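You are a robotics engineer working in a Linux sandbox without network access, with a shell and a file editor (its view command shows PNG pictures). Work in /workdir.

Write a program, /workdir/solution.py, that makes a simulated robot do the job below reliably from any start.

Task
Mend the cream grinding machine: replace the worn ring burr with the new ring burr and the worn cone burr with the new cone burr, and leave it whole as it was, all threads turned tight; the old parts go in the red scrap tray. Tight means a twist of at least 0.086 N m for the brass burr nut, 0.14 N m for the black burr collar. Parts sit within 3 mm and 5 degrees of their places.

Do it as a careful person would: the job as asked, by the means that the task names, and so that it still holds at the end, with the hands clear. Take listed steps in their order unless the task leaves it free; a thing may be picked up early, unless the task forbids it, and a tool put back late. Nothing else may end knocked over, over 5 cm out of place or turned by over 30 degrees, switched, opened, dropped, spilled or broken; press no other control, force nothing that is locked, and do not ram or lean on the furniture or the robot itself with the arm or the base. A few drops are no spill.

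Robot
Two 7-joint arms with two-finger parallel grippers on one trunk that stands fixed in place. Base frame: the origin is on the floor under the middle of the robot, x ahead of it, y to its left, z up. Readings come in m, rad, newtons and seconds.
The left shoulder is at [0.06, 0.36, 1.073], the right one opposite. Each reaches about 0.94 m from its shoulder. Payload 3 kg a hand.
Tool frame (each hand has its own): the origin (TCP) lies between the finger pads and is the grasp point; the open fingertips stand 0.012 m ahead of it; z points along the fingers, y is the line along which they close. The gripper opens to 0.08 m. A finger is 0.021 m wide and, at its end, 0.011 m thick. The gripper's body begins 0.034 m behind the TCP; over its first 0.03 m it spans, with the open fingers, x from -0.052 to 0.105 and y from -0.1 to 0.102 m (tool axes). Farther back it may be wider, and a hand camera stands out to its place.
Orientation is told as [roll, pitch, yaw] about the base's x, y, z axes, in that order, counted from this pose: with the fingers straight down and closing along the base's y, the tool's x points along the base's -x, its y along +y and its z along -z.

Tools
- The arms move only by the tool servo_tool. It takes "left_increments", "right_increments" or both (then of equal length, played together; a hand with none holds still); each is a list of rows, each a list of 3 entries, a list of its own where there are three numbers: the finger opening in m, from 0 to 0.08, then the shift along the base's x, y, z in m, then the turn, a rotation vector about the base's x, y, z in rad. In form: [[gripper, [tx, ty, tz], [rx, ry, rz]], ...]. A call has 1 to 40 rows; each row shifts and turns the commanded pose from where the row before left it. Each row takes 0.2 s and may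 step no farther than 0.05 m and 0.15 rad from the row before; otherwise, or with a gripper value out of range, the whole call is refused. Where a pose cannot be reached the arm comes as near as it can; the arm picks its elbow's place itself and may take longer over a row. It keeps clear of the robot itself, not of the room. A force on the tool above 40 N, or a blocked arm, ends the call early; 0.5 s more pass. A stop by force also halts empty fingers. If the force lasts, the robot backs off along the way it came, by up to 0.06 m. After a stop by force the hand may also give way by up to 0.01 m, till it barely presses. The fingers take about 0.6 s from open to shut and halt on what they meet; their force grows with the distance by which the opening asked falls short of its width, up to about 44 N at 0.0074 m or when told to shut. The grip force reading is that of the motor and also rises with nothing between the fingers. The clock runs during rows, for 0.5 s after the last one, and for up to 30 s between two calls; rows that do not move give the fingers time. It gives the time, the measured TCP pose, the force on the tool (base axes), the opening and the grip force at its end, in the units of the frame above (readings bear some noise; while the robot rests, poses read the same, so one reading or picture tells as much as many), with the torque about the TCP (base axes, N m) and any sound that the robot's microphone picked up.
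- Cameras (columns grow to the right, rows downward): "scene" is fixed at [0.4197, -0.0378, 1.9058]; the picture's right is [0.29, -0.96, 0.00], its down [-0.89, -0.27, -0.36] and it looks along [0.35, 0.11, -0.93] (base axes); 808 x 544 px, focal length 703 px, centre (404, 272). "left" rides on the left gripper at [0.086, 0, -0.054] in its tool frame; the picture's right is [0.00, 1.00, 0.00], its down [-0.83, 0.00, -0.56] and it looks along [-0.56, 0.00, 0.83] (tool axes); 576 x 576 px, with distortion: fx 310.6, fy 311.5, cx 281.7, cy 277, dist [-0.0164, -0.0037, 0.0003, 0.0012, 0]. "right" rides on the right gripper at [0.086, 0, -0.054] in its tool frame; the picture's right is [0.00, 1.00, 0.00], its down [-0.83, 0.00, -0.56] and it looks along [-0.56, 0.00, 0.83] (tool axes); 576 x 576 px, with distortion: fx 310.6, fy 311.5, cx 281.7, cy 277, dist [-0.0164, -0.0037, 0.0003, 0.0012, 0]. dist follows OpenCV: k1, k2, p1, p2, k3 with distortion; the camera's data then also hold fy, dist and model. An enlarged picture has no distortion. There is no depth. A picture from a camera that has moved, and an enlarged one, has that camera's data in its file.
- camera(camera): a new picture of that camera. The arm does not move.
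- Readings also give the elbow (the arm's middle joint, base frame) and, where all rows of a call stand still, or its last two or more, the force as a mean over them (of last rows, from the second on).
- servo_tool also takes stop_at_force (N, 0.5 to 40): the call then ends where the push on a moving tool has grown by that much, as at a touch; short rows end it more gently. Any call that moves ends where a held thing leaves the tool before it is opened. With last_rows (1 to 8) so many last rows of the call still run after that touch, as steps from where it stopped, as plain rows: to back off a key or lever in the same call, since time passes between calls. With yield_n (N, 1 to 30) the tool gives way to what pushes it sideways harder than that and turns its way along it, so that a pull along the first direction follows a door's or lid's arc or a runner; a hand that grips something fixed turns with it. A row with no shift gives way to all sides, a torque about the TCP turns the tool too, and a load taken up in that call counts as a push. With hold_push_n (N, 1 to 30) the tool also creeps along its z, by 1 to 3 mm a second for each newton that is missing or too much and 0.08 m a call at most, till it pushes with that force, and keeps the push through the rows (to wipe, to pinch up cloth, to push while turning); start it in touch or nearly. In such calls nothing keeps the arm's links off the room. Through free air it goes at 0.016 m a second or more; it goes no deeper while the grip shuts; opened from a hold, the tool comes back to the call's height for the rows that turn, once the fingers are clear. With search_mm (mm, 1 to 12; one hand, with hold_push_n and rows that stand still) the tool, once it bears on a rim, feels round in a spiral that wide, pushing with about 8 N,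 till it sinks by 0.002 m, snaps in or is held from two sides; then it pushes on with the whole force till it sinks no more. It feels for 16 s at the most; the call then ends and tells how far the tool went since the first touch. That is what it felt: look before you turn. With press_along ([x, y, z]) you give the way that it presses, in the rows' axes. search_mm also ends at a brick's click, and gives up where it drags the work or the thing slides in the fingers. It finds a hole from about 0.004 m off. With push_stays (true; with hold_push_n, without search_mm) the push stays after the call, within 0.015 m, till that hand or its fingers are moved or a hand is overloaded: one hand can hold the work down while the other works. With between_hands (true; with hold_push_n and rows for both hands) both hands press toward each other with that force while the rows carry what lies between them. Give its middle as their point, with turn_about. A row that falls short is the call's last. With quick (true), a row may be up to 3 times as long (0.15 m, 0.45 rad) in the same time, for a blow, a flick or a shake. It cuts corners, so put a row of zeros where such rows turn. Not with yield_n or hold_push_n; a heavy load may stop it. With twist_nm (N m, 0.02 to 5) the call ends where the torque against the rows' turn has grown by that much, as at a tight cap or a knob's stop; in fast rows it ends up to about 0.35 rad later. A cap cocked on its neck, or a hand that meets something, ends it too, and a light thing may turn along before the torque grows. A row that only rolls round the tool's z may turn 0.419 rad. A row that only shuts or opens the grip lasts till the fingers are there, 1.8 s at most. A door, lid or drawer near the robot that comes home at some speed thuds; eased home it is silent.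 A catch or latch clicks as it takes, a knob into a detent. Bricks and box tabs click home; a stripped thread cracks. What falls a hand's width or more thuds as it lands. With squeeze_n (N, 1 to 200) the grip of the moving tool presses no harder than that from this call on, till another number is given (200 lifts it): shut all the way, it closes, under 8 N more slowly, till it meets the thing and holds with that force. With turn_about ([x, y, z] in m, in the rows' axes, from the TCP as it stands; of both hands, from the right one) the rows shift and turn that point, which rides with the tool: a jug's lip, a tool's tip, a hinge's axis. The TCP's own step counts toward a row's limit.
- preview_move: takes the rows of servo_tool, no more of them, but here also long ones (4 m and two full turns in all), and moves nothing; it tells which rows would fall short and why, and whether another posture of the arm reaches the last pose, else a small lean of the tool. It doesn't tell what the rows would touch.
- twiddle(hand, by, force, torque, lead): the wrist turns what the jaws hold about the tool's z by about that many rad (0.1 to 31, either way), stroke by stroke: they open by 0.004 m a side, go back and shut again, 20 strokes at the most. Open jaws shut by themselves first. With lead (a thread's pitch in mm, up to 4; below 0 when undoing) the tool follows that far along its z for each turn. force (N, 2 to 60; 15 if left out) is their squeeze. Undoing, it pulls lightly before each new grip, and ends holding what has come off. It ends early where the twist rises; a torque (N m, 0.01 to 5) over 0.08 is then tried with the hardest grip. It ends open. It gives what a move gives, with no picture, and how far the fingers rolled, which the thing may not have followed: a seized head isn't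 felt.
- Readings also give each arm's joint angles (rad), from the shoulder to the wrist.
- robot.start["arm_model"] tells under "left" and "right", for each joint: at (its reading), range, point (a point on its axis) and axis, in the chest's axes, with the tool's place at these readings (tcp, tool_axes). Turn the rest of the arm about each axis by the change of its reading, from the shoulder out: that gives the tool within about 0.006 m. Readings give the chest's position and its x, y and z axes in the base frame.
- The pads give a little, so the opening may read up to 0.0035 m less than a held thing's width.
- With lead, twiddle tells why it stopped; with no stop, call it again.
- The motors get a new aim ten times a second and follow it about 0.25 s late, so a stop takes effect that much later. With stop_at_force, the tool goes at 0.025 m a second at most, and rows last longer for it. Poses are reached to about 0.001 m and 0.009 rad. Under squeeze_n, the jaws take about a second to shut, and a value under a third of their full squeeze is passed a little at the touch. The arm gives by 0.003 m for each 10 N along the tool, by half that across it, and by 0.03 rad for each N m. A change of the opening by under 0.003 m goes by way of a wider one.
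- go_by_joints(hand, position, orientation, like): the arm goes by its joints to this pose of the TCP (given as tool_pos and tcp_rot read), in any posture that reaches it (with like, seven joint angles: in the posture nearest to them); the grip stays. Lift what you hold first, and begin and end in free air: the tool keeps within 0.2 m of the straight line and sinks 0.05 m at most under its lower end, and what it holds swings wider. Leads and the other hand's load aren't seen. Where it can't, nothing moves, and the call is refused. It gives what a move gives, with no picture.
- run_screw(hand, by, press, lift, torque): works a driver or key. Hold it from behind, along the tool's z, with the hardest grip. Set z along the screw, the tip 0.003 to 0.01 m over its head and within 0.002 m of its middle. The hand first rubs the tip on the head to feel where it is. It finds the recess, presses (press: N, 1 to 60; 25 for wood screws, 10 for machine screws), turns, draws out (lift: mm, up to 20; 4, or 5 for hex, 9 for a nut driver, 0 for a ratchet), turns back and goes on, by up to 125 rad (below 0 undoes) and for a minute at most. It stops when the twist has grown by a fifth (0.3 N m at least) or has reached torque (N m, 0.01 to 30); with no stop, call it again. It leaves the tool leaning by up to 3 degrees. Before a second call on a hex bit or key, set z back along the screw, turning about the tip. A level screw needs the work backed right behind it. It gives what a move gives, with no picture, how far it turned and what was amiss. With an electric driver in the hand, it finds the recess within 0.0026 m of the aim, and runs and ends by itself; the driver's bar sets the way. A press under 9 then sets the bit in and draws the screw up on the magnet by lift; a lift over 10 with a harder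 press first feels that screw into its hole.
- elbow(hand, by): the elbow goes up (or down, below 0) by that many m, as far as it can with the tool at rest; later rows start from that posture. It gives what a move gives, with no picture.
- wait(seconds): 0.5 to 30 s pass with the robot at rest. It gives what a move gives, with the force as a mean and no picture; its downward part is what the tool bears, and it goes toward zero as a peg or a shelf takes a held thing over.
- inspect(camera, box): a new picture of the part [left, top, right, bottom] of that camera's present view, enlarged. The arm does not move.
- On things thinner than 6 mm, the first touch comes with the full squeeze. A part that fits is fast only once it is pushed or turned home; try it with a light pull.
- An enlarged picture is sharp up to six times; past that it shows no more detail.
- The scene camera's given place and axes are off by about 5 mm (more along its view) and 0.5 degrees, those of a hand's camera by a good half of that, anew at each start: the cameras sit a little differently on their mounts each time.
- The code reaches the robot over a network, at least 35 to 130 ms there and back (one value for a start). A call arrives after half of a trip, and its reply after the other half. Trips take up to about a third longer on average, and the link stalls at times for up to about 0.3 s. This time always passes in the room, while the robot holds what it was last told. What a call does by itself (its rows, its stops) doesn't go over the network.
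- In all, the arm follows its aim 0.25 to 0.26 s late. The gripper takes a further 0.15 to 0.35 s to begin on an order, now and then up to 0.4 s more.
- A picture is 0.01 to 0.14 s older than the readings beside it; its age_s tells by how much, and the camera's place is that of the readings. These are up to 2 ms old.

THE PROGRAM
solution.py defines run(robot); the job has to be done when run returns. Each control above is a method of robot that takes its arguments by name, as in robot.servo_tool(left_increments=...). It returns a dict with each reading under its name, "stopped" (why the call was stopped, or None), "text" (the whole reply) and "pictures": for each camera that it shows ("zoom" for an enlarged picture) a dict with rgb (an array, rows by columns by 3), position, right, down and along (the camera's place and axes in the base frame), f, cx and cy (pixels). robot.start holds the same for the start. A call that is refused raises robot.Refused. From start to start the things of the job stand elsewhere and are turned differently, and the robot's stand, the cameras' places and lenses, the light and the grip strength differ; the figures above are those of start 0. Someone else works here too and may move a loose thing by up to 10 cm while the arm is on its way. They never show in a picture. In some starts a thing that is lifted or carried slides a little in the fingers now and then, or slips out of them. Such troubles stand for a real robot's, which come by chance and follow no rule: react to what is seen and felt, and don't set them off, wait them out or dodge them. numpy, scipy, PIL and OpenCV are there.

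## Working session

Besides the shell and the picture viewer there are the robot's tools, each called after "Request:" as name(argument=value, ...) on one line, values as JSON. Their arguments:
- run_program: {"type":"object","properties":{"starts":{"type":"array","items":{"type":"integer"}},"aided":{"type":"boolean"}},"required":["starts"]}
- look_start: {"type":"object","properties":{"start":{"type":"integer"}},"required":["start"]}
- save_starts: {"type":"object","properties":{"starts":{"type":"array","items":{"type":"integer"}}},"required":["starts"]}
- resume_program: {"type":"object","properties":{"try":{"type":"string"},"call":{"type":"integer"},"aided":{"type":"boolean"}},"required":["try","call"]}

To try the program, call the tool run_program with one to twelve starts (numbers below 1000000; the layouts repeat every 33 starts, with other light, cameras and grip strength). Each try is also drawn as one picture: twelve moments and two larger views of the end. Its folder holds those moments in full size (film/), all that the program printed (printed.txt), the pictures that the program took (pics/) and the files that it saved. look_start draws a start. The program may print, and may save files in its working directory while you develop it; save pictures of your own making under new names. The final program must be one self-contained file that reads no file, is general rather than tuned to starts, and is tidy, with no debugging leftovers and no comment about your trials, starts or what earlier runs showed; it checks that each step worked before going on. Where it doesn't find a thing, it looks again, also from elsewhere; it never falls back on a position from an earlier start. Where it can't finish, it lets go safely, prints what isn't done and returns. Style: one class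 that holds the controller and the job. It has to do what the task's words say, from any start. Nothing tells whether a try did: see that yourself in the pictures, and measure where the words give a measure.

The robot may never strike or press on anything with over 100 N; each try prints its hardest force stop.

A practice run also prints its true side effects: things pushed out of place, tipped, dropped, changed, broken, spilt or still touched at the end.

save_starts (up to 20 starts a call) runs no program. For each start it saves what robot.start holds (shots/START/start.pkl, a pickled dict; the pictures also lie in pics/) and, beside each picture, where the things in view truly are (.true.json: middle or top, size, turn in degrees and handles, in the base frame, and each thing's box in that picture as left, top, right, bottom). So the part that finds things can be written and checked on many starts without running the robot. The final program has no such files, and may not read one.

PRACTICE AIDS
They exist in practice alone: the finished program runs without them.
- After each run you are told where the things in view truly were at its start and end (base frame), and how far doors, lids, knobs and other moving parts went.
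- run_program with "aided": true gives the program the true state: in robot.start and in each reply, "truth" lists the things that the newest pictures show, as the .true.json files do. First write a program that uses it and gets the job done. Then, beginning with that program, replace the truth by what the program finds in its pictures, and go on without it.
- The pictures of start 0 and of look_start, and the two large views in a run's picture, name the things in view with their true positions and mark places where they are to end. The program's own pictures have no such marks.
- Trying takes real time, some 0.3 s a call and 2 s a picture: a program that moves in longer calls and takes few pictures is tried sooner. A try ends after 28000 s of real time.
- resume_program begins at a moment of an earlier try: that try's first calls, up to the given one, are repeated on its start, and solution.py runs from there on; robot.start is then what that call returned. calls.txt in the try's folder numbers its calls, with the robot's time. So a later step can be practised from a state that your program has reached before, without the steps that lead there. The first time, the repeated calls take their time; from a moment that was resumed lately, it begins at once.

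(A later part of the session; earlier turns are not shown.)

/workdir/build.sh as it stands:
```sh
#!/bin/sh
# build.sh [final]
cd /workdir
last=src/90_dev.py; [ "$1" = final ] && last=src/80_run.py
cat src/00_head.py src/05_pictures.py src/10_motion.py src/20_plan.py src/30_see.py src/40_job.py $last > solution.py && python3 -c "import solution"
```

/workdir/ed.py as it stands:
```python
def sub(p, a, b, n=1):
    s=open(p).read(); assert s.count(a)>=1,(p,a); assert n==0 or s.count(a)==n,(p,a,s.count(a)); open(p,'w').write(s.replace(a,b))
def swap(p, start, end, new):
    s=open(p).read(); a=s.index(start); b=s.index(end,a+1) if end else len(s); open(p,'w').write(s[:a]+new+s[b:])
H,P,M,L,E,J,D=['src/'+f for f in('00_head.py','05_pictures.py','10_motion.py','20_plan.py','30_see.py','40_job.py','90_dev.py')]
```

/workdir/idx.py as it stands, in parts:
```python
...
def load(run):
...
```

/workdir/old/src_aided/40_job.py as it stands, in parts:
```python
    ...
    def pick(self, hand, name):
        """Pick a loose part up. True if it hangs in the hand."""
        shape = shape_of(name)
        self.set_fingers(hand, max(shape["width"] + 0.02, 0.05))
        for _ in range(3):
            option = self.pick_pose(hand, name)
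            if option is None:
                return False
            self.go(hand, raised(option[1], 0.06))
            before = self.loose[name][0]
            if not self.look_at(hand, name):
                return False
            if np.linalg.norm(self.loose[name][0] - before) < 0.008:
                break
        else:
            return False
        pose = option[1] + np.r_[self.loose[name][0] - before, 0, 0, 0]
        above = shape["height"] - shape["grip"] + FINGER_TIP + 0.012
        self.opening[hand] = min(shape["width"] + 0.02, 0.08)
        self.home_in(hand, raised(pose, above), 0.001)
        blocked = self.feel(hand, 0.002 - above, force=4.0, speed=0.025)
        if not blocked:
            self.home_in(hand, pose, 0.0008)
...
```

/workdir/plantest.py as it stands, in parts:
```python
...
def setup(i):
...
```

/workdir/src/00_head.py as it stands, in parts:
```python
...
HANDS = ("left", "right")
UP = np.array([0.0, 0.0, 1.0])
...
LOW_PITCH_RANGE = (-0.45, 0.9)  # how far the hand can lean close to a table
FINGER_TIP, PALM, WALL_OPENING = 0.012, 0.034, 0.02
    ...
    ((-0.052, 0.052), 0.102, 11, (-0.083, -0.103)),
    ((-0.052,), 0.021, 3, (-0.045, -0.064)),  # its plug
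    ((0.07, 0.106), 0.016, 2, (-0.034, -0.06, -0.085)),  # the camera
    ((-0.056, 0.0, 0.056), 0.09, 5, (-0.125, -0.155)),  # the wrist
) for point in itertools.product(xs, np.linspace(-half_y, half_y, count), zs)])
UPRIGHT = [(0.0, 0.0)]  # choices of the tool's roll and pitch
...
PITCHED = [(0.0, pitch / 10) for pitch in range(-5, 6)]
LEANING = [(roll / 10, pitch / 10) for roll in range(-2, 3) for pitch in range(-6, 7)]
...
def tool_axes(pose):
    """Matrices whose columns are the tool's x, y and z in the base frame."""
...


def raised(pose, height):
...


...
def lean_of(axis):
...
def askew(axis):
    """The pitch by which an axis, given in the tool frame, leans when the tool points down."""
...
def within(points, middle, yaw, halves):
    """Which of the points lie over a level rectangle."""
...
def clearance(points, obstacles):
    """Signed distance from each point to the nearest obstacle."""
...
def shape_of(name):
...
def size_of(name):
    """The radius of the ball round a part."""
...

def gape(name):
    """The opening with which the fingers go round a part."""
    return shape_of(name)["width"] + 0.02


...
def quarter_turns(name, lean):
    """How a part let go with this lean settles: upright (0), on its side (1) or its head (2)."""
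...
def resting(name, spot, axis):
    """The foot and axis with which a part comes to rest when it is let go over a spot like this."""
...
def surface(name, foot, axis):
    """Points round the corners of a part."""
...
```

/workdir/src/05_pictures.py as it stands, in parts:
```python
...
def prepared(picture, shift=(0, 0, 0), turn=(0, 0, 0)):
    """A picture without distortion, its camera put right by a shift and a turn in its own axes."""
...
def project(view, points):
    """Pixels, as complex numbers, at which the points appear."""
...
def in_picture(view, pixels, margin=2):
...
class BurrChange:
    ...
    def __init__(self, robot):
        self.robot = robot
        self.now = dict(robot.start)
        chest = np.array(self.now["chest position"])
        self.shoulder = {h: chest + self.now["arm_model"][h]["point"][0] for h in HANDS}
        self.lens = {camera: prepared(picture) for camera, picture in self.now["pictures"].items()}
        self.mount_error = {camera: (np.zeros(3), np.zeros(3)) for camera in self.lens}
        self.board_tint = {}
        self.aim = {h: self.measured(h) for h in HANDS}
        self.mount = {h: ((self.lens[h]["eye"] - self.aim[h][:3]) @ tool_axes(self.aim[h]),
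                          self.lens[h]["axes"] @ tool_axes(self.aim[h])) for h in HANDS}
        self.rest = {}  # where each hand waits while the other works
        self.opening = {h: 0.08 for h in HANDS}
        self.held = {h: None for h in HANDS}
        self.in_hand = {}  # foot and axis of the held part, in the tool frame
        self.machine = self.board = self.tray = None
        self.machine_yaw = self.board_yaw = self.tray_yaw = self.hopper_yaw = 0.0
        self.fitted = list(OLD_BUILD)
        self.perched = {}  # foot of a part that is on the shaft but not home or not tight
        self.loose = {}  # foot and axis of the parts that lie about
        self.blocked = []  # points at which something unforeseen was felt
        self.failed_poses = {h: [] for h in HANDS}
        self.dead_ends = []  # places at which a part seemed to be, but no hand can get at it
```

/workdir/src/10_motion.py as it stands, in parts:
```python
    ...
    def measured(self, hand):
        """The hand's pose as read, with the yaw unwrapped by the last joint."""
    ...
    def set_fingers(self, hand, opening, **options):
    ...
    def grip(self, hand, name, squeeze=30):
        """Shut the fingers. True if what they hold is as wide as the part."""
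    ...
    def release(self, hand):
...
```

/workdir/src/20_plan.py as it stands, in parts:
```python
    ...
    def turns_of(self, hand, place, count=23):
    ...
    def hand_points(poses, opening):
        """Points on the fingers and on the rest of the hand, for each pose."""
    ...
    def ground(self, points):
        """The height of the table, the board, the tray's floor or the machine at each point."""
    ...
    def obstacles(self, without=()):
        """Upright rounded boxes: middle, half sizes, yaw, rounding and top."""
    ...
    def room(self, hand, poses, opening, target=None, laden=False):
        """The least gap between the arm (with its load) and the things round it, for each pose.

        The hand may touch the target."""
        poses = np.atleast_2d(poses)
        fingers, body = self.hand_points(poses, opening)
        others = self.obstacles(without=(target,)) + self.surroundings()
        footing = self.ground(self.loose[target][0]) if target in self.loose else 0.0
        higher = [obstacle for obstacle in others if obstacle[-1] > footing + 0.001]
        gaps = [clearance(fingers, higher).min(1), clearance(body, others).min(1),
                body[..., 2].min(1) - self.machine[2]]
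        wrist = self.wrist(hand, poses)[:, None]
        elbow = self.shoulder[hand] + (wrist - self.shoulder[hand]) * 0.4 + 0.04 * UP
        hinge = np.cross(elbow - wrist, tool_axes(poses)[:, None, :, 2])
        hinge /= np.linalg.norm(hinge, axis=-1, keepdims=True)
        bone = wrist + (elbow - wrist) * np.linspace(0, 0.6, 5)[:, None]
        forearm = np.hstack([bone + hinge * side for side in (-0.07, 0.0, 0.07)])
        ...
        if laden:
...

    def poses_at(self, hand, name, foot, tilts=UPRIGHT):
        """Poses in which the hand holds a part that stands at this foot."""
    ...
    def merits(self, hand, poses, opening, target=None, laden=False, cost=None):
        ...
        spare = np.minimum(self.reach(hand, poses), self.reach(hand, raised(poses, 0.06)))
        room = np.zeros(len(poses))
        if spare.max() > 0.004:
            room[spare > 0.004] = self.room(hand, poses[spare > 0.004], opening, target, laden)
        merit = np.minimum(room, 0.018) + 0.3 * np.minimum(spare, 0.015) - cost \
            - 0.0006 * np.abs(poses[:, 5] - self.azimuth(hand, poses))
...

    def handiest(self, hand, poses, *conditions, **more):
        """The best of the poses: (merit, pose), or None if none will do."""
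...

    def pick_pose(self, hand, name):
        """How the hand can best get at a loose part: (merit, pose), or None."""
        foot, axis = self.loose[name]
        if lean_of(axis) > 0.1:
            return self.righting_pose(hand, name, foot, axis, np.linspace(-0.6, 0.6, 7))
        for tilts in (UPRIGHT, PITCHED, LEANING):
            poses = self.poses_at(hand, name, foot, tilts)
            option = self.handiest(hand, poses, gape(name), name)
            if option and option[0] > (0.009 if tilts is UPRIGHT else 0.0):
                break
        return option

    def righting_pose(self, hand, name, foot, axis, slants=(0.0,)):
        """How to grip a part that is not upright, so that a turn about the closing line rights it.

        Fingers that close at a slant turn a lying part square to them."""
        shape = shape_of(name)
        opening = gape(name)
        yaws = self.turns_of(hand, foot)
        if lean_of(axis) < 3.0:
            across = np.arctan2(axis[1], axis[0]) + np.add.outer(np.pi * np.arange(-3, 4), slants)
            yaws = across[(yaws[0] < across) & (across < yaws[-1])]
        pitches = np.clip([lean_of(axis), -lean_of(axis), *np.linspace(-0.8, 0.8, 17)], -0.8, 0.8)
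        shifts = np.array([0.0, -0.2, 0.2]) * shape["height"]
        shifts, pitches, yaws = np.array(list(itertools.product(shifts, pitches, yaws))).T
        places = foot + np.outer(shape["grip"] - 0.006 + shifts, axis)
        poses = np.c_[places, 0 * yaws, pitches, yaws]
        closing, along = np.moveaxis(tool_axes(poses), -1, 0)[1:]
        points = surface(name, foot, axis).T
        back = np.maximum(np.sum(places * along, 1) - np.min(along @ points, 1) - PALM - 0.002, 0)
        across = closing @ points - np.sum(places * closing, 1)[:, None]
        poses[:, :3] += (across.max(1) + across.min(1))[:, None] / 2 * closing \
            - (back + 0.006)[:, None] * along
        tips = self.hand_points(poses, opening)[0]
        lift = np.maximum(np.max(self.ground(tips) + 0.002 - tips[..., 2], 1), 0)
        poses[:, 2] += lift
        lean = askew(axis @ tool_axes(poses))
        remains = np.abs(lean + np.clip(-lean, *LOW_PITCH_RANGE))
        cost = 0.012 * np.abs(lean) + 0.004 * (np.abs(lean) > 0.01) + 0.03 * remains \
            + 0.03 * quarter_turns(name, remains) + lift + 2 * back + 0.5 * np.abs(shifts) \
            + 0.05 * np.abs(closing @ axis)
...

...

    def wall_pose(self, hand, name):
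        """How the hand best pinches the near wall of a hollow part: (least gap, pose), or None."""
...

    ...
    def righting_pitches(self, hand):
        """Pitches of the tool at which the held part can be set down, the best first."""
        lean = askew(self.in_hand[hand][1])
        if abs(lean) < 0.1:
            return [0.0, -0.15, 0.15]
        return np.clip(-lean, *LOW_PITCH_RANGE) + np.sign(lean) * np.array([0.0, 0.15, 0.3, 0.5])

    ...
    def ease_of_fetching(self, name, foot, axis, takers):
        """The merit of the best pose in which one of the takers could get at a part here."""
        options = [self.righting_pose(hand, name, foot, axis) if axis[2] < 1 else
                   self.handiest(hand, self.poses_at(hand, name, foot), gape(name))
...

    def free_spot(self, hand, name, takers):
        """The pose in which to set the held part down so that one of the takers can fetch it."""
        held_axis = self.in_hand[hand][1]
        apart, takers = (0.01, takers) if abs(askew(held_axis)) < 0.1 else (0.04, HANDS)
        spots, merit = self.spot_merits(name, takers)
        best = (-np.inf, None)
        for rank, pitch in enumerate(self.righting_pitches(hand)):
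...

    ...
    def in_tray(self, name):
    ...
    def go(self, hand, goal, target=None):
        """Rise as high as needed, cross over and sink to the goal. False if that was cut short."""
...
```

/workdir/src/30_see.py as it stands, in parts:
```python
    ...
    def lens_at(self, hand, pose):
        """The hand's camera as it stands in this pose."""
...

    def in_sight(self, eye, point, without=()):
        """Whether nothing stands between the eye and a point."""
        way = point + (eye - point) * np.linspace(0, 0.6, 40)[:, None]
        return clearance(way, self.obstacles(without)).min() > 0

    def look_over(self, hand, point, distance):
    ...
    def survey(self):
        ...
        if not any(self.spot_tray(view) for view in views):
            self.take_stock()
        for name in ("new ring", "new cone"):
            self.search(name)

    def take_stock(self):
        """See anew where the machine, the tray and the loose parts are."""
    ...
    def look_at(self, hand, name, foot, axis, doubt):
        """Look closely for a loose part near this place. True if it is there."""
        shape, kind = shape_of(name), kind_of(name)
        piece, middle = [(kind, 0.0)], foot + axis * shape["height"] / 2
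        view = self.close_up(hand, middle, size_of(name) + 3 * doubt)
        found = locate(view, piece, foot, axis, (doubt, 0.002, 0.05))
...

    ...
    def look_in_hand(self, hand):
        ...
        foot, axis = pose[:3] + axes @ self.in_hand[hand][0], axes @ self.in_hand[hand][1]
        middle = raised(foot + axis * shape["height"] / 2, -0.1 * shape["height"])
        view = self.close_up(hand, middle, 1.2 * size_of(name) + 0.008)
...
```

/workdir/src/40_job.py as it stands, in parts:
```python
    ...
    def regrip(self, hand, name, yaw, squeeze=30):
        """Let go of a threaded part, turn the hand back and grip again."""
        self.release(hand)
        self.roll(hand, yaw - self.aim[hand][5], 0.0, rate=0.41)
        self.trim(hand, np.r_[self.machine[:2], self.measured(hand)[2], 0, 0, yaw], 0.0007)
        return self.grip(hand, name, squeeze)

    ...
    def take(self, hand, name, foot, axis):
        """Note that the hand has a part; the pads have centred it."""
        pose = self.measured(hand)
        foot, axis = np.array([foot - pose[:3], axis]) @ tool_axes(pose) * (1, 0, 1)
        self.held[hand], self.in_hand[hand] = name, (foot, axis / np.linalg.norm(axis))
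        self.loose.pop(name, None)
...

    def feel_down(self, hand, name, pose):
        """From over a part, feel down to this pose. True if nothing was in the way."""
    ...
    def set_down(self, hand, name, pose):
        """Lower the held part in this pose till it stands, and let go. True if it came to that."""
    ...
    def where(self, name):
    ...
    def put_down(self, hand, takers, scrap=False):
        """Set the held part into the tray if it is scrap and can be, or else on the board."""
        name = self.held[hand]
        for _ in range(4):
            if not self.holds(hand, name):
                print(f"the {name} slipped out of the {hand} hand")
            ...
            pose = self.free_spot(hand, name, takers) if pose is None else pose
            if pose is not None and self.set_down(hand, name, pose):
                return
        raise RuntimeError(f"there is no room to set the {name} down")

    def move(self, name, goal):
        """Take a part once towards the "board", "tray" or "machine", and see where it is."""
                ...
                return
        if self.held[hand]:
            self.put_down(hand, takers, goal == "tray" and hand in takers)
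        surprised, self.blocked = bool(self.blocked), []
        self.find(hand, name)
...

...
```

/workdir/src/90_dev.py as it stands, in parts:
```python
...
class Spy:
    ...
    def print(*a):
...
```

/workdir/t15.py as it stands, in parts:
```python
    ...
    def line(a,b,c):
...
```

```bash
cd /workdir && grep -H "SAY the worn.*slipped" runs/0[012][0-57-9]*/log.txt | cut -c1-90; n=$(grep -n "slipped" runs/024_start279/log.txt | cut -d: -f1); sed -n "$((n-4)),$((n+14))p" runs/024_start279/log.txt | cut -c1-220; cat rtest.py; head -30 plantest.py
```

```text
runs/017_start159/log.txt:SAY the worn cone slipped out of the right hand
runs/024_start279/log.txt:SAY the worn cone slipped out of the right hand
  #204 371.5 move>fetch>lift_off>close_on>feel_down>trim r n2 p[0.7133, 0.0098, 0.9088] e[-0.7, 0.0, -0.1] r[-0.002, 0.0, 0.52] F[-0.6, 1.0, -0.4] T-0.02 E[0.31, -0.21, 1.23] w0.0399 g0.1  
  #205 372.9 move>fetch>lift_off>close_on>feel_down>feel r n4 p[0.7135, 0.01, 0.8933] e[-0.5, 0.2, 0.2] r[-0.002, 0.002, 0.52] F[0.0, 0.0, 1.1] T-0.02 E[0.31, -0.21, 1.22] w0.0399 g0.2 {'stop_at_force': 4.0} 
  #206 374.0 move>fetch>lift_off>close_on>grip>set_fingers r n1 p[0.7135, 0.01, 0.8933] e[-0.5, 0.2, 0.2] r[-0.002, 0.002, 0.52] F[0.06, 0.13, -0.03] T-0.02 E[0.31, -0.21, 1.22] w0.0191 g29.0 {'squeeze_n': 30} 
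  #207 376.6 move>fetch>lift_off>feel r n10 p[0.713, 0.0098, 0.94] e[-1.0, 0.0, -0.0] r[-0.002, 0.0, 0.52] F[0.3, -0.4, 0.4] T-0.01 E[0.3, -0.21, 1.24] w0.0001 g22.8 {'stop_at_force': 12.0} 
SAY the worn cone slipped out of the right hand
  #208 378.0 move>put_down>release>set_fingers r n1 p[0.7129, 0.0098, 0.94] e[-1.1, 0.0, -0.0] r[-0.002, 0.002, 0.52] F[0.14, 0.07, 0.2] T0.01 E[0.3, -0.21, 1.24] w0.012 g0.0  
  #209 379.5 move>find>find_on_machine>look_at_machine>set_fingers r n1 p[0.7128, 0.0098, 0.94] e[-1.2, 0.0, -0.0] r[-0.002, 0.002, 0.52] F[-0.2, -0.09, 0.18] T0.01 E[0.3, -0.21, 1.24] w0.08 g0.1  
  #210 380.7 move>find>find_on_machine>look_at_machine>go r n3 p[0.7129, 0.01, 0.9429] e[-0.0, -0.3, -0.1] r[-0.002, 0.002, 0.505] F[0.18, -0.35, -0.06] T-0.05 E[0.3, -0.21, 1.24] w0.08 g0.1  
  #211 PIC 41 right zoom move>find>find_on_machine>look_at_machine>close_up
      locate ['cone'] (0.001, 0.002, 0.04) foot [0.7124 0.0097 0.8672] moved [-0.4 -0.6  0.2] lean 0.8 seen 0.69 [('worn cone burr', [0.713, 0.01, 0.879], 0.867, 0)]
    -> has_colour ['worn cone'] True
      locate ['cone'] (0.002, 0.003, 0.09) foot [0.7117 0.0097 0.8701] moved [-1.2 -0.6 -4.9] lean 10.6 seen 0.57 [('worn cone burr', [0.713, 0.01, 0.879], 0.867, 0)]
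    -> has_colour ['worn cone'] True
      locate ['cone'] (0.002, 0.003, 0.09) foot [0.7112 0.0093 0.8713] moved [ -1.7  -1.  -11.7] lean 8.7 seen 0.57 [('worn cone burr', [0.713, 0.01, 0.879], 0.867, 0)]
    -> has_colour ['worn cone'] True
      locate ['cone'] (0.002, 0.003, 0.09) foot [0.7091 0.0084 0.8848] moved [-3.7 -1.9 -6.2] lean 4.8 seen 0.4 [('worn cone burr', [0.713, 0.01, 0.879], 0.867, 0)]
    -> has_colour ['worn cone'] True
      locate ['cone'] (0.002, 0.003, 0.09) foot [0.7086 0.0152 0.8948] moved [-4.3  5.  -4.2] lean 6.4 seen 0.32 [('worn cone burr', [0.713, 0.01, 0.879], 0.867, 0)]
    -> has_colour ['worn cone'] True
# kinematic simulation of righting from random tumbled states
import sys,time,numpy as np,solution as S,plantest
rng=np.random.default_rng(int(sys.argv[1]))
def move(j,name,f):
    o={hh:j.pick_pose(hh,name) for hh in S.HANDS}; o={k:v for k,v in o.items() if v}
    if not o: return None
    hh=max(o,key=lambda k:o[k][0]+0.01*(k in f)); pose=o[hh][1]
    foot,ax=j.loose.pop(name); A=S.tool_axes(pose); a=ax@A*(1,0,1)
    j.held[hh]=name; j.in_hand[hh]=((foot-pose[:3])@A*(1,0,1),a/np.linalg.norm(a))
    p=j.free_spot(hh,name,f)
    if p is None: return 'NO SPOT'
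    sp=j.load_points(hh,p[None])[0].mean(0); sp[2]=j.ground(sp)
    ax=S.tool_axes(p)@j.in_hand[hh][1]; j.held[hh]=None
    j.loose[name]=S.resting(name,sp,ax)
    return f"{hh[0]} {pose[4]:.2f}>{p[4]:.2f} {np.degrees(S.lean_of(ax)):.0f}° {(sp-j.machine)[:2].round(2)}"
for case in range(int(sys.argv[2])):
    i=int(rng.integers(33)); j=plantest.setup(i); f=j.fitters(); h=f[-1]
    name=rng.choice(['nut','nut','nut','hopper','collar','new ring','new cone'])
    for n in reversed(S.OLD_BUILD):
        j.fitted.remove(n)
        if n.startswith('worn'): j.loose[n]=(j.tray+(0,0.03 if 'ring' in n else -0.03,0.004),S.UP); continue
        plantest.hold(j,h,n); p=j.free_spot(h,n,f); j.loose[n]=(np.r_[p[:2],j.ground(p[:3])],S.UP); j.held[h]=None
        if n==name: break
    home=j.loose[name][0]; R=S.shape_of(name)['radius']
    while True:
        spot=j.machine+(home-j.machine)*min(rng.uniform(0,1.5),1)+np.r_[rng.normal(0,0.02,2),0]; spot[2]=j.ground(spot)
        if S.clearance(S.raised(spot,0.008),[o for o in j.obstacles((name,)) if o[-1]>spot[2]+0.001])>R: break
    a=rng.uniform(0,6.28)
    axis=-S.UP if rng.random()<0.5 else np.array([np.cos(a),np.sin(a),0])
    j.loose[name]=S.resting(name,spot,axis)
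    out=[]; t0=time.time()
    for step in range(6):
        if j.loose[name][1][2]==1: break
        r=move(j,name,f)
        if r is None:
            other=j.in_the_way(name)
            r='NO PICK' if other is None else f'({other}: {move(j,other,f)})'
        out.append(r)
        if r.startswith('NO'): break
    print(i,name,(spot-j.machine).round(2),axis.round(1),''.join(x[0] for x in f),'|',' ; '.join(out),f'{time.time()-t0:.0f}s',flush=True)
import pickle, json, time, sys, numpy as np, solution as S
np.set_printoptions(precision=3,suppress=True,linewidth=200)
class R: Refused=Exception
TRUE = {"hopper": "bean hopper", "collar": "black burr collar", "new ring": "new ring burr", "new cone": "new cone burr"}
def setup(i):
    r=R(); r.start=pickle.load(open(f'shots/{i}/start.pkl','rb'))
    T={}
    for c in ['scene','left','right']:
        for t in json.load(open(f'shots/{i}/pics/000_{c}.true.json'))['things']: T[t['name']]=t
    j=S.BurrChange(r)
    foot=lambda n: np.r_[T[TRUE[n]]['centre'][:2],T[TRUE[n]]['foot_top_z'][0]]
    j.machine=foot('collar')-0.114*S.UP; j.tray=np.array(T['scrap']['top'])-0.004*S.UP
    j.board=j.machine+(0.02,0,0)
    for n in('new ring','new cone'):
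        t=T[TRUE[n]]
        if t['tilt']>3:
            a=np.radians(t['tilt']); axis=np.array([-np.sin(a),0,np.cos(a)])
            j.loose[n]=(np.array(t['centre'])-0.012*axis,axis)
        else: j.loose[n]=(foot(n),S.UP)
    return j
def hold(j,h,n):
    j.held[h]=n; j.in_hand[h]=(np.array([0,0,S.shape_of(n)['grip']]),np.array([0,0,-1.]))
if __name__=='__main__':
  for i in (map(int,sys.argv[1:]) if len(sys.argv)>1 else range(33)):
    j=setup(i)
    t0=time.time(); out=[]
    f=j.fitters(); h=f[-1]
    for n in reversed(S.OLD_BUILD):
        j.fitted.remove(n); hold(j,h,n)
        if n.startswith('worn'):
```

```bash
cd /workdir && cp -r src old/src_1945 && python3 - <<'EOF'
from ed import *
swap(L, "    def pick_pose(self, hand, name):", "    def wall_pose(", '''    def pick_pose(self, hand, name):
        """How the hand can best get at a loose part: (merit, pose), or None."""
        foot, axis = self.loose[name]
        if lean_of(axis) > 0.1:
            option = self.tilted_pose(hand, name, foot, axis)
        else:
            for tilts in (UPRIGHT, PITCHED, LEANING):
                option = self.handiest(hand, self.poses_at(hand, name, foot, tilts), gape(name), name)
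                if option and option[0] > (0.009 if tilts is UPRIGHT else 0.0):
                    break
        return option or self.tilted_pose(hand, name, foot, axis, hemmed_in=True)

    def tilted_pose(self, hand, name, foot, axis, hemmed_in=False):
        """How to grip a part that is not upright or is hemmed in: (merit, pose), or None.

        Best is a grip square to its axis, so that a turn about the closing line rights it."""
        shape = shape_of(name)
        yaws = self.turns_of(hand, foot)
        low, high = yaws[[0, -1]]
        bearing, quarters = np.arctan2(axis[1], axis[0]), np.pi / 2 * np.arange(-6, 7)
        if hemmed_in:
            yaws = np.r_[yaws, bearing + quarters, self.machine_yaw + quarters]
        elif lean_of(axis) < 3.0:
            yaws = bearing + quarters[::2]
        yaws = yaws[(low <= yaws) & (yaws <= high)]
        pitches = np.clip([lean_of(axis), -lean_of(axis), *np.linspace(-0.8, 1, 19)], -0.8, 1)
        shifts = np.array([0.0, -0.2, 0.2]) * shape["height"]
        backs = (0.0, 0.005) if hemmed_in else (0.0,)
        shifts, backs, pitches, yaws = np.array(list(itertools.product(shifts, backs, pitches, yaws))).T
        places = foot + np.outer(shape["grip"] - 0.006 + shifts, axis)
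        poses = np.c_[places, 0 * yaws, pitches, yaws]
        axes = tool_axes(poses)
        corners = (surface(name, foot, axis) - places[:, None]) @ axes
        backs += np.maximum(-corners[..., 2].min(1) - PALM - 0.002, 0)
        middles = (corners[..., 1].max(1) + corners[..., 1].min(1)) / 2
        poses[:, :3] += middles[:, None] * axes[..., 1] - (backs + 0.006)[:, None] * axes[..., 2]
        tips, body = self.hand_points(poses, gape(name))
        lift = np.max([np.max(self.ground(tips) + 0.002 - tips[..., 2], 1),
                       self.machine[2] + 0.005 - body[..., 2].min(1), 0 * yaws], 0)
        poses[:, 2] += lift
        spine = foot + np.outer(np.arange(0.001, shape["height"] - 0.003, 0.001), axis)
        spine = np.abs((spine - poses[:, None, :3]) @ axes)
        covered = 0.001 * np.sum((spine[..., 0] < 0.0095) & (spine[..., 2] < 0.011), 1)
        held_axis = axis @ axes
        lean, slant = askew(held_axis), np.abs(held_axis[:, 1])
        remains = np.arccos(np.cos(lean + np.clip(-lean, *LOW_PITCH_RANGE)) * np.sqrt(1.0001 - slant ** 2) / 1.001)
        cost = 0.012 * np.abs(lean) + 0.004 * (np.abs(lean) > 0.01) + 0.03 * remains \\
            + 0.03 * quarter_turns(name, remains) + lift + 2 * backs + 0.5 * np.abs(shifts) \\
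            + 0.1 * slant * (1 - slant) + 3 * np.maximum(0.008 - covered, 0)
        unfit = (np.ptp(corners[..., 1], axis=1) > gape(name) - 0.008) | (covered < 0.003) \\
            | (slant > (0.8 if "bore" in shape else 1.1))
        return self.handiest(hand, poses, gape(name), name, cost=np.where(unfit, np.inf, cost))

    def in_the_way(self, name):
        """Another loose part that helps to keep both hands from this one, or None."""
        parts = self.loose
        others = [other for other in parts if other != name and not self.in_tray(other)
                  and any(self.pick_pose(hand, other) for hand in HANDS)]
        others.sort(key=lambda other: np.linalg.norm(parts[other][0] - parts[name][0]))
        for group in (g for count in (1, 2, 3) for g in itertools.combinations(others[:3], count)):
            self.loose = {other: parts[other] for other in parts if other not in group}
            free = any(self.pick_pose(hand, name) for hand in HANDS)
            self.loose = parts
            if free:
                return group[0]
        return None

''')
sub(L, "self.righting_pose(hand, name, foot, axis) if", "self.tilted_pose(hand, name, foot, axis) if")
sub(L, """        room = np.zeros(len(poses))
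        if spare.max() > 0.004:
            room[spare > 0.004] = self.room(hand, poses[spare > 0.004], opening, target, laden)
""", """        room, possible = np.zeros(len(poses)), (spare > 0.004) & np.isfinite(cost)
        if possible.any():
            room[possible] = self.room(hand, poses[possible], opening, target, laden)
""")
sub(H, "((0.07, 0.106), 0.016, 2, (-0.034, -0.06, -0.085)),", "((0.07, 0.088, 0.106), 0.016, 2, (-0.034, -0.06, -0.085)),")
EOF
sh build.sh final; cat > cover.py <<'EOF'
import sys,time,numpy as np,solution as S,plantest
lay,name,kind=int(sys.argv[1]),sys.argv[2],sys.argv[3]
j=plantest.setup(lay); j.loose={}; j.fitted=['new cone']
R=S.shape_of(name)['radius']; t0=time.time(); n=0
axis={'up':S.UP,'down':-S.UP,'x':np.array([1.,0,0]),'y':np.array([0,1.,0]),'d':np.array([.7071,.7071,0])}[kind]
print(lay,name,kind,j.machine)
for x in np.arange(0.102,-0.125,-0.0125):
    row=''
    for y in np.arange(0.1,-0.105,-0.0125):
        spot=j.machine+(x,y,0); spot[2]=j.ground(spot)
        if spot[2]>0.8 or S.clearance(S.raised(spot,0.008),[o for o in j.obstacles((name,)) if o[-1]>spot[2]+0.001])<R-0.001: row+=' #'; continue
        j.loose[name]=S.resting(name,spot,axis); n+=1
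        order=S.HANDS if y>0 else S.HANDS[::-1]
        o=j.pick_pose(order[0],name) or j.pick_pose(order[1],name)
        row+=' .' if not o else ' o' if o[1][4]<0.65 else ' s'
        j.loose={}
    print(f'{x:6.3f}',row,flush=True)
print((time.time()-t0)/n)
EOF
(timeout 550 python3 cover.py 8 nut up > c1.out & timeout 550 python3 cover.py 8 nut down > c2.out; wait); paste c1.out c2.out
```

```text
8 nut up [0.713 0.01  0.752]	8 nut down [0.713 0.01  0.752]
 0.102  o o o o o s . . . . . . s o o o o	 0.102  s s s s s s . . . . . . s s s o o
 0.089  o o o o s . . . . . . . . o o o o	 0.089  s s s s s . . . . . . . s s s o o
 0.077  o o o s . . . . . . . . . . o o o	 0.077  o s s s . . . . . . . . . . s s o
 0.065  o o o . . . . . . . . . . . . o o	 0.065  o s s s . . . . . . . . . . . o o
 0.052  o o s . # # # # # # # # # # . o o	 0.052  o s s s # # # # # # # # # # . o o
 0.040  o o . . # # # # # # # # # # . o o	 0.040  o s s s # # # # # # # # # # . o o
 0.027  o o . . # # # # # # # # # # . . o	 0.027  o s s . # # # # # # # # # # . . o
 0.015  o o . . # # # # # # # # # # . o o	 0.015  s s s . # # # # # # # # # # . s o
 0.002  o o . . # # # # # # # # # # . o o	 0.002  s s s . # # # # # # # # # # . s o
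-0.010  o o . . # # # # # # # # # # . o o	-0.010  s s s . # # # # # # # # # # s s o
-0.023  o o . . # # # # # # # # # # . o o	-0.023  s s s . # # # # # # # # # # s s o
-0.035  o o . . # # # # # # # # # # . o o	-0.035  s s s . # # # # # # # # # # s s s
-0.048  o o . . # # # # # # # # # # . o o	-0.048  s s s . # # # # # # # # # # s s s
-0.060  o o . . # # # # # # # # # # . o o	-0.060  o s s . # # # # # # # # # # s s s
-0.073  o o o . s . . # # # . . s # o o o	-0.073  o s s . s . . # # # . . o # s s s
-0.085  o o o o o s s # # # s s o # o o o	-0.085  s s s o o s s # # # s o s # s s s
-0.098  o o o o # # # # # # # # # o o o o	-0.098  s s o s # # # # # # # # # o s s o
-0.110  o o o o o o o s s s o o o o o o o	-0.110  s o o o s s s s s s s s s o o o o
-0.123  o o o o o o o o o o o o o o o o o	-0.123  s o o o o s s s s s s s o o o o o
0.5087420732072256	0.3112201343462305
```

```bash
cd /workdir && cat > handview.py <<'EOF'
import pickle,numpy as np,cv2,solution as S
c=[]
for i in range(40):
    st=pickle.load(open(f'shots/{i}/start.pkl','rb'))
    v=S.prepared(st['pictures']['scene'])
    for h in S.HANDS:
        pose=np.r_[st[h+'_tool_pos'],st[h+'_tcp_rot']]; A=S.tool_axes(pose)
        mid=pose[:3]+A@(0.03,0,-0.06); d=v['eye']-mid; px=S.project(v,mid)
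        if S.in_picture(v,np.array(px),70): c.append((abs(d@A[:,1])/np.linalg.norm(d),v['f']/np.linalg.norm(d),i,h))
c.sort(reverse=True); print([(round(a,2),int(b),i,h) for a,b,i,h in c[:8]])
ims=[]
for _,s,i,h in c[:6]:
    st=pickle.load(open(f'shots/{i}/start.pkl','rb')); v=S.prepared(st['pictures']['scene'])
    pose=np.r_[st[h+'_tool_pos'],st[h+'_tcp_rot']]; A=S.tool_axes(pose)
    px=S.project(v,pose[:3]+A@(0.03,0,-0.06)); k=500/(0.26*s)
    M=np.array([[k,0,250-k*(px.real-.5)],[0,k,250-k*(px.imag-.5)]])
    im=cv2.warpAffine(v['rgb'][...,::-1],M,(500,500),flags=cv2.INTER_CUBIC)
    B=S.HAND_BODY; B=B[(B[:,0]>0.06)|(np.abs(B[:,1])<0.03)&(B[:,0]<-0.05)&(B[:,2]>-0.07)]
    for P,col in ((B,(0,0,255)),(np.array([[0.086,0,-0.054],[0,0,0]]),(0,255,0))):
        for q in S.project(v,pose[:3]+P@A.T): q=(q-px)*k; cv2.circle(im,(int(250+q.real),int(250+q.imag)),2,col,-1)
    ims.append(im)
cv2.imwrite('v.png',np.vstack([np.hstack(ims[:3]),np.hstack(ims[3:6])]))
EOF
python3 handview.py
```

```text
[(np.float64(1.0), 669, 33, 'left'), (np.float64(0.99), 484, 33, 'right'), (np.float64(0.96), 1219, 3, 'left'), (np.float64(0.91), 837, 31, 'left'), (np.float64(0.9), 426, 20, 'right'), (np.float64(0.89), 394, 19, 'right'), (np.float64(0.88), 1331, 30, 'left'), (np.float64(0.88), 883, 6, 'left')]
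```

View /workdir/v.png

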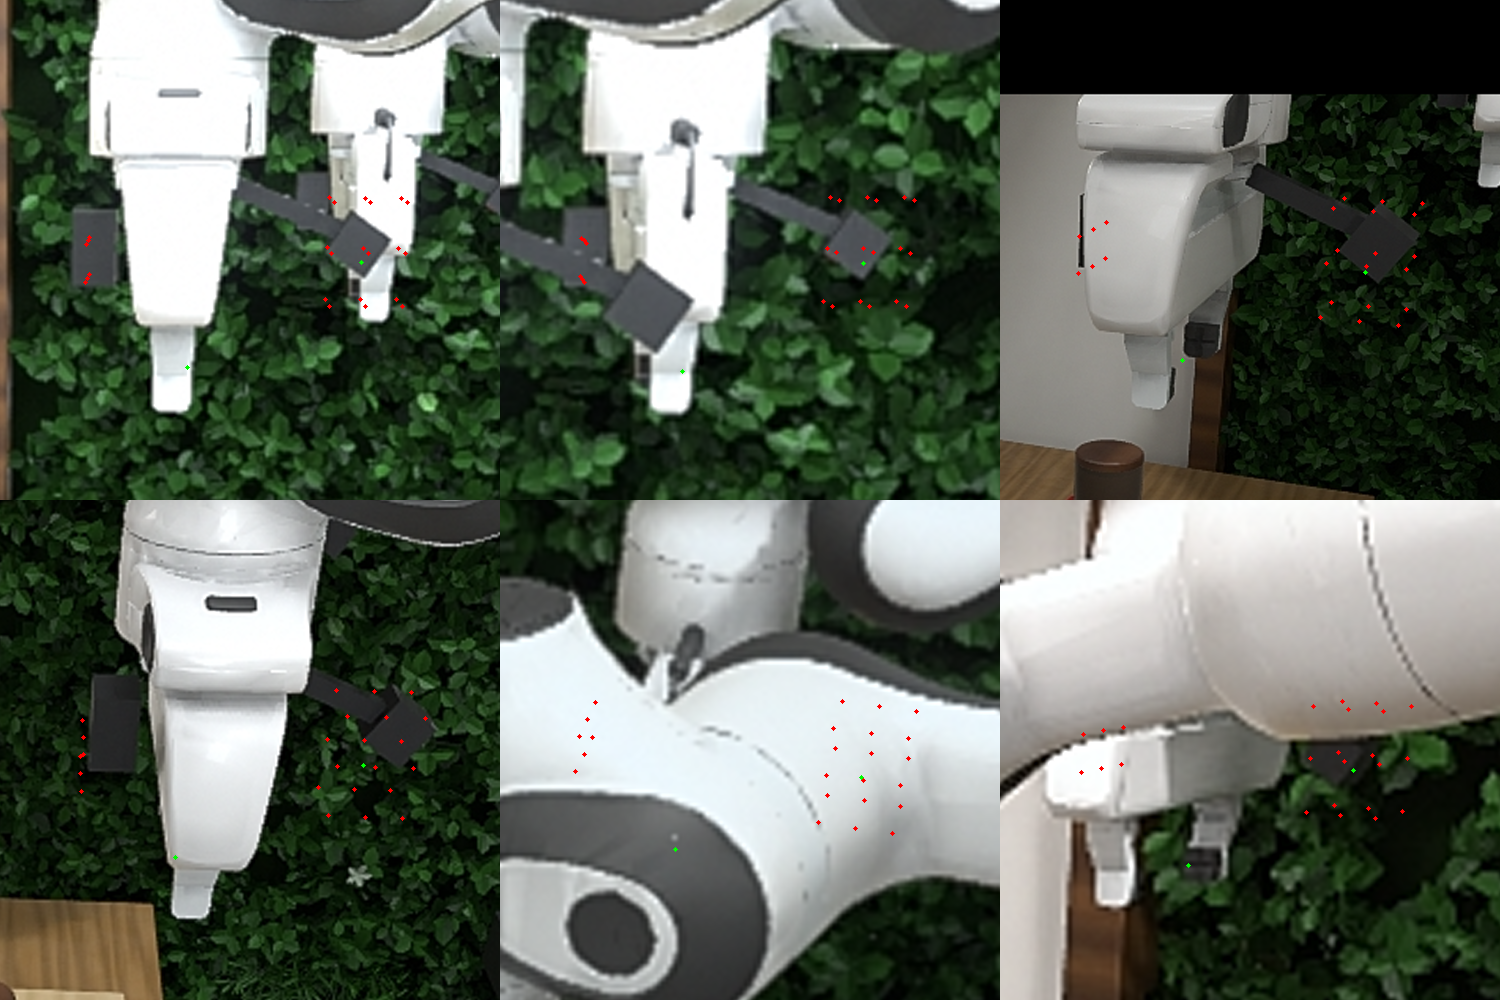

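```bash
cd /workdir && python3 - <<'EOF'
from ed import *
sub(H, """    ((-0.052,), 0.021, 3, (-0.045, -0.064)),  # its plug
    ((0.07, 0.088, 0.106), 0.016, 2, (-0.034, -0.06, -0.085)),  # the camera
""", """    ((-0.052,), 0.021, 3, (-0.048, -0.064)),  # its plug
    ((0.088, 0.102), 0.021, 3, (-0.052,)),  # the camera
    ((0.06, 0.078, 0.116), 0.021, 3, (-0.071, -0.09)),
""")
EOF
sh build.sh final; (timeout 280 python3 cover.py 8 nut up > c1.out & timeout 280 python3 cover.py 8 nut down > c2.out; wait); paste c1.out c2.out;  (timeout 280 python3 cover.py 3 nut x > c1.out & timeout 280 python3 cover.py 3 nut d > c2.out; wait); paste c1.out c2.out
```

```text
8 nut up [0.713 0.01  0.752]	8 nut down [0.713 0.01  0.752]
 0.102  o o o o o s . . . . . . s o o o o	 0.102  o o o s s s . . . . . . s s s o o
 0.089  o o o o o . . . . . . . . o o o o	 0.089  o o o s s . . . . . . . s s s o o
 0.077  o o o o . . . . . . . . . . o o o	 0.077  o o o o . . . . . . . . . . s o o
 0.065  o o o o . . . . . . . . . . o o o	 0.065  o o o s . . . . . . . . . s s o o
 0.052  o o o s # # # # # # # # # # o o o	 0.052  o o s s # # # # # # # # # # s o o
 0.040  o o o s # # # # # # # # # # s o o	 0.040  o o s s # # # # # # # # # # s o o
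 0.027  o o o . # # # # # # # # # # s o o	 0.027  o o s . # # # # # # # # # # s o o
 0.015  o o o . # # # # # # # # # # o o o	 0.015  o o s . # # # # # # # # # # s o o
 0.002  o o o . # # # # # # # # # # o o o	 0.002  o o s . # # # # # # # # # # s o o
-0.010  o o o . # # # # # # # # # # o o o	-0.010  o o s . # # # # # # # # # # s o o
-0.023  o o o . # # # # # # # # # # o o o	-0.023  o o s . # # # # # # # # # # s o o
-0.035  o o o . # # # # # # # # # # o o o	-0.035  o o s . # # # # # # # # # # s o o
-0.048  o o o . # # # # # # # # # # o o o	-0.048  o o s . # # # # # # # # # # s o o
-0.060  o o o . # # # # # # # # # # o o o	-0.060  o o s . # # # # # # # # # # s o o
-0.073  o o o o o . . # # # . . o # o o o	-0.073  o o s o o . . # # # . . o # s o o
-0.085  o o o o o o o # # # o o o # o o o	-0.085  o o o o o o o # # # o o o # o o o
-0.098  o o o o # # # # # # # # # o o o o	-0.098  o o o o # # # # # # # # # o o o o
-0.110  o o o o o o o o o o o o o o o o o	-0.110  o o o o o o s s s s s o o o o o o
-0.123  o o o o o o o o o o o o o o o o o	-0.123  o o o o o o o o o o o o o o o o o
0.27703046451494534	0.22535030008519738
3 nut x [ 0.763 -0.04   0.752]	3 nut d [ 0.763 -0.04   0.752]
 0.102  o . . . . . . . . . . . . . . . .	 0.102  o . . . . . . . . . . . . . . . .
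 0.089  o . . . . . . . . . . . . . . . o	 0.089  o . . . . . . . . . . . . . . . o
 0.077  o o . . . . . . . . . . . . s o o	 0.077  o o . . . . . . . . . . . . o o o
 0.065  o o o . . . . . . . . . . . s s o	 0.065  o o o . . . . . . . . . . . s o o
 0.052  o s o . # # # # # # # # # # s o o	 0.052  o o o . # # # # # # # # # # s o o
 0.040  o s s s # # # # # # # # # # s s o	 0.040  o o o s # # # # # # # # # # s s o
 0.027  o s s . # # # # # # # # # # s s o	 0.027  o o o . # # # # # # # # # # s s o
 0.015  o s s . # # # # # # # # # # s s s	 0.015  o o o . # # # # # # # # # # s s o
 0.002  s s s . # # # # # # # # # # s s s	 0.002  o s s . # # # # # # # # # # s s s
-0.010  s s s . # # # # # # # # # # s s o	-0.010  s s s . # # # # # # # # # # s s s
-0.023  s s s . # # # # # # # # # # s s s	-0.023  s s s . # # # # # # # # # # s s o
-0.035  s s s . # # # # # # # # # # s s o	-0.035  s s s . # # # # # # # # # # s s o
-0.048  o s s . # # # # # # # # # # s s s	-0.048  s s s . # # # # # # # # # # s o o
-0.060  o s s . # # # # # # # # # # s s s	-0.060  s s s . # # # # # # # # # # s o o
-0.073  s s s o o s . # # # . s o # s s s	-0.073  s s s o o . . # # # . . s # o o o
-0.085  s o s s o o o # # # o o o # s o s	-0.085  s s s s o o o # # # o o o # o o o
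-0.098  o o s s # # # # # # # # # s s o o	-0.098  s s s s # # # # # # # # # o o o o
-0.110  o o o o o o o o o o o o o o o o o	-0.110  s s s s o s s s s s s s o o o o o
-0.123  o o o o o o o o o o o o o o o o o	-0.123  s s s s s s s o o o o o o o o o o
0.29233974391974293	0.34458528907553665
```

```bash
cd /workdir && python3 - <<'EOF'
from ed import *
# planner
sub(L, """        spine = foot + np.outer(np.arange(0.001, shape["height"] - 0.003, 0.001), axis)
""", """        spine = foot + np.outer(np.arange(0.001, shape["height"] - 0.0015, 0.001), axis)
""")
sub(L, """        remains = np.arccos(np.cos(lean + np.clip(-lean, *LOW_PITCH_RANGE)) * np.sqrt(1.0001 - slant ** 2) / 1.001)
""", """        remains = np.abs(lean + np.clip(-lean, *LOW_PITCH_RANGE))
        remains = np.arccos(np.cos(remains) * np.hypot(held_axis[:, 0], held_axis[:, 2]) / 1.0001)
""")
sub(L, """        shifts, backs, pitches, yaws = np.array(list(itertools.product(shifts, backs, pitches, yaws))).T
""", """        shifts, backs, pitches, yaws = map(np.ravel, np.meshgrid(shifts, backs, pitches, yaws))
""")
sub(L, """                option = self.handiest(hand, self.poses_at(hand, name, foot, tilts), gape(name), name)
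""", """                poses = self.poses_at(hand, name, foot, tilts)
                option = self.handiest(hand, poses, gape(name), name)
""")
sub(L, """        lean = askew(self.in_hand[hand][1])
        if abs(lean) < 0.1:
""", """        axis = self.in_hand[hand][1]
        lean = askew(axis)
        if abs(lean) < 0.1 or abs(axis[1]) > 0.8:
""")
sub(L, "if abs(askew(held_axis)) < 0.1 else", "if lean_of(-held_axis) < 0.1 else")
sub(L, """        footing = self.ground(self.loose[target][0]) if target in self.loose else 0.0
        higher = [obstacle for obstacle in others if obstacle[-1] > footing + 0.001]
""", """        footing = surface(target, *self.loose[target])[:, 2].min() if target in self.loose else 0.0
        higher = [obstacle for obstacle in others if obstacle[-1] > footing + 0.003]
""")
# grips at a slant
sub(P, """        self.in_hand = {}""", """        self.slanted = {h: False for h in HANDS}  # whether the grip is not square to the part
        self.in_hand = {}""")
sub(M, """        shape = shape_of(name)
        return shape["width"] - 0.004 < self.now[hand + "_width"] < 2 * shape["radius"] + 0.003
""", """        shape = shape_of(name)
        least, most = shape["width"], 2 * shape["radius"]
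        if self.slanted[hand]:
            least, most = min(least, shape["height"]), 2 * size_of(name)
        return least - 0.004 < self.now[hand + "_width"] < most + 0.003
""")
sub(J, """        \"\"\"Note that the hand has a part; the pads have centred it.\"\"\"
        pose = self.measured(hand)
        foot, axis = np.array([foot - pose[:3], axis]) @ tool_axes(pose) * (1, 0, 1)
""", """        \"\"\"Note that the hand has a part. Unless the pads hold it at a slant, they centre it.\"\"\"
        pose = self.measured(hand)
        foot, axis = np.array([foot - pose[:3], axis]) @ tool_axes(pose)
        squared = abs(axis[1]) < 0.7 and self.now[hand + "_width"] < shape_of(name)["width"] + 0.001
        if squared or not self.slanted[hand]:
            foot[1] = axis[1] = 0.0
""")
sub(J, """        opening = gape(name)
        self.opening[hand] = opening
        if self.feel_down(hand, name, pose):
            if self.grip(hand, name, squeeze):
                return True
            self.set_fingers(hand, opening)
""", """        axis = self.loose[name][1] if name in self.loose else UP
        self.slanted[hand] = abs(axis @ tool_axes(pose)[:, 1]) > 0.21
        self.opening[hand] = gape(name)
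        if self.feel_down(hand, name, pose):
            if self.grip(hand, name, squeeze):
                return True
            self.failed_poses[hand].append(pose)
            self.set_fingers(hand, gape(name))
""")
sub(J, """            if option is None or not self.go(hand, raised(option[1], 0.06)) \\
                    or not self.look_at(hand, name, foot, axis, 0.004):
                return None
""", """            if option is None:
                return None
            if not self.go(hand, raised(option[1], 0.06)):
                self.failed_poses[hand].append(option[1])
                return None
            if not self.look_at(hand, name, foot, axis, 0.004):
                eye, middle = self.lens_at(hand, self.aim[hand])["eye"], middle_of(name, foot, axis)
                return None if self.in_sight(eye, middle, (name,), 0.008) else option[1]
""")
sub(E, """    def in_sight(self, eye, point, without=()):
        \"\"\"Whether nothing stands between the eye and a point.\"\"\"
        way = point + (eye - point) * np.linspace(0, 0.6, 40)[:, None]
        return clearance(way, self.obstacles(without)).min() > 0
""", """    def in_sight(self, eye, point, without=(), margin=0.0):
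        \"\"\"Whether nothing stands between the eye and a point, or within the margin of that line.\"\"\"
        way = point + (eye - point) * np.linspace(0, 0.8, 50)[:, None]
        return clearance(way, self.obstacles(without)).min() > margin
""")
sub(H, """def gape(name):""", '''def middle_of(name, foot, axis):
    return foot + axis * shape_of(name)["height"] / 2


def gape(name):''')
sub(L, """        foot, axis = self.loose[name]
        middle = foot + axis * shape_of(name)["height"] / 2
        return within(""", """        middle = middle_of(name, *self.loose[name])
        return within(""")
sub(E, """[(kind, 0.0)], foot + axis * shape["height"] / 2
""", """[(kind, 0.0)], middle_of(name, foot, axis)
""")
sub(E, """raised(foot + axis * shape["height"] / 2, -0.1""", """raised(middle_of(name, foot, axis), -0.1""")
sub(J, """        if abs(askew(self.in_hand[hand][1])) > 0.1 \\""", """        if lean_of(-self.in_hand[hand][1]) > 0.1 \\""")
# a worn part that fell into the tray is set down properly
sub(J, """        \"\"\"Set the held part into the tray if it is scrap and can be, or else on the board.\"\"\"
""", """        \"\"\"Set the held part into the tray if it is scrap and can be, or else on the board.

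        False if it slipped out of the hand first.\"\"\"
""")
sub(J, """                self.release(hand)
                return
            pose = self.tray_pose""", """                self.release(hand)
                return False
            pose = self.tray_pose""")
sub(J, """self.set_down(hand, name, pose):
                return
""", """self.set_down(hand, name, pose):
                return True
""")
sub(J, """        if self.held[hand]:
            self.put_down(hand, takers, goal == "tray" and hand in takers)
""", """        fell = self.held[hand] and not self.put_down(hand, takers, goal == "tray" and hand in takers)
""".replace("""        fell = self.held[hand] and not self.put_down(hand, takers, goal == "tray" and hand in takers)
""", """        scrap = goal == "tray" and hand in takers
        fell = self.held[hand] and not self.put_down(hand, takers, scrap)
"""))
sub(J, """            self.take_stock()

    def bring""", """            self.take_stock()
        if fell and self.where(name) == goal == "tray" and self.pick_pose("right", name):
            self.move(name, goal)  # to lay it there properly

    def bring""")
EOF
sh build.sh final; awk 'length>100 {print FILENAME":"FNR":"$0}' src/[0-4]*.py; sed -n '/def spot_part/,/def viewpoints/p' src/30_see.py; cat off.py | head -50
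```

```text
    def spot_part(self, hand, name):
        """Look for a loose part anywhere in the hand's view. True if it is there."""
        shape = shape_of(name)
        view = self.picture(hand)
        halves = np.array(BOARD_HALF) + (0.12, 0.2)
        spots = self.on_board(lattice((*halves, 0.0), 0.002))
        spots[:, 2] = self.ground(spots)
        pixels = project(view, raised(spots, shape["height"] / 2))
        rows = 2 * int(halves[0] / 0.002) + 1
        chart = sample(self.likeness(view, name), pixels.reshape(rows, -1))
        others = self.obstacles(without=(name,)) + self.surroundings()
        ranked = []
        for k, score in blobs(chart, shape["radius"] / 0.002)[:25]:
            middle = raised(spots[k], shape["height"] / 2)
            if clearance(middle, others) > 0.004 and self.in_sight(view["eye"], middle, (name,)) \
                    and all(np.linalg.norm(middle - place) > 0.04 for place in self.dead_ends):
                marks = placed_outline(view, [(kind_of(name), 0.0)], spots[k], UP)
                shifts = lattice((0.009, 0.009, 0.0), 0.0015)
                fit = match(view, marks, shifts, 1.2)
                ranked.append((score + fit.max(), spots[k] + 0.5 * shifts[np.argmax(fit)]))
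        ranked.sort(key=lambda pair: -pair[0])
        return any(self.look_at(hand, name, foot, UP, 0.006) for _, foot in ranked[:3])

    def viewpoints(self, near=None):
import idx, cv2, numpy as np, solution as S, glob
np.set_printoptions(precision=4,suppress=True,linewidth=200)
def view(run,k):
    r=idx.load(sorted(glob.glob('runs/'+run))[-1])[k]
    p={a:(np.array(b) if isinstance(b,list) else b) for a,b in r['meta'].items()}
    p['rgb']=cv2.imread(r['file'])[...,::-1].copy()
    v=S.prepared(p,*np.array(r['mount'])); v['camera']=r['hand']
    return v,r
def draw(v,marks,name=None,col=(0,0,255),im=None):
    im=v['rgb'][...,::-1].copy() if im is None else im
    for q in S.project(v,marks[:,0]): cv2.circle(im,(int(q.real),int(q.imag)),2,col,-1)
    if name: cv2.imwrite(name,im[::-1,::-1])
    return im
```

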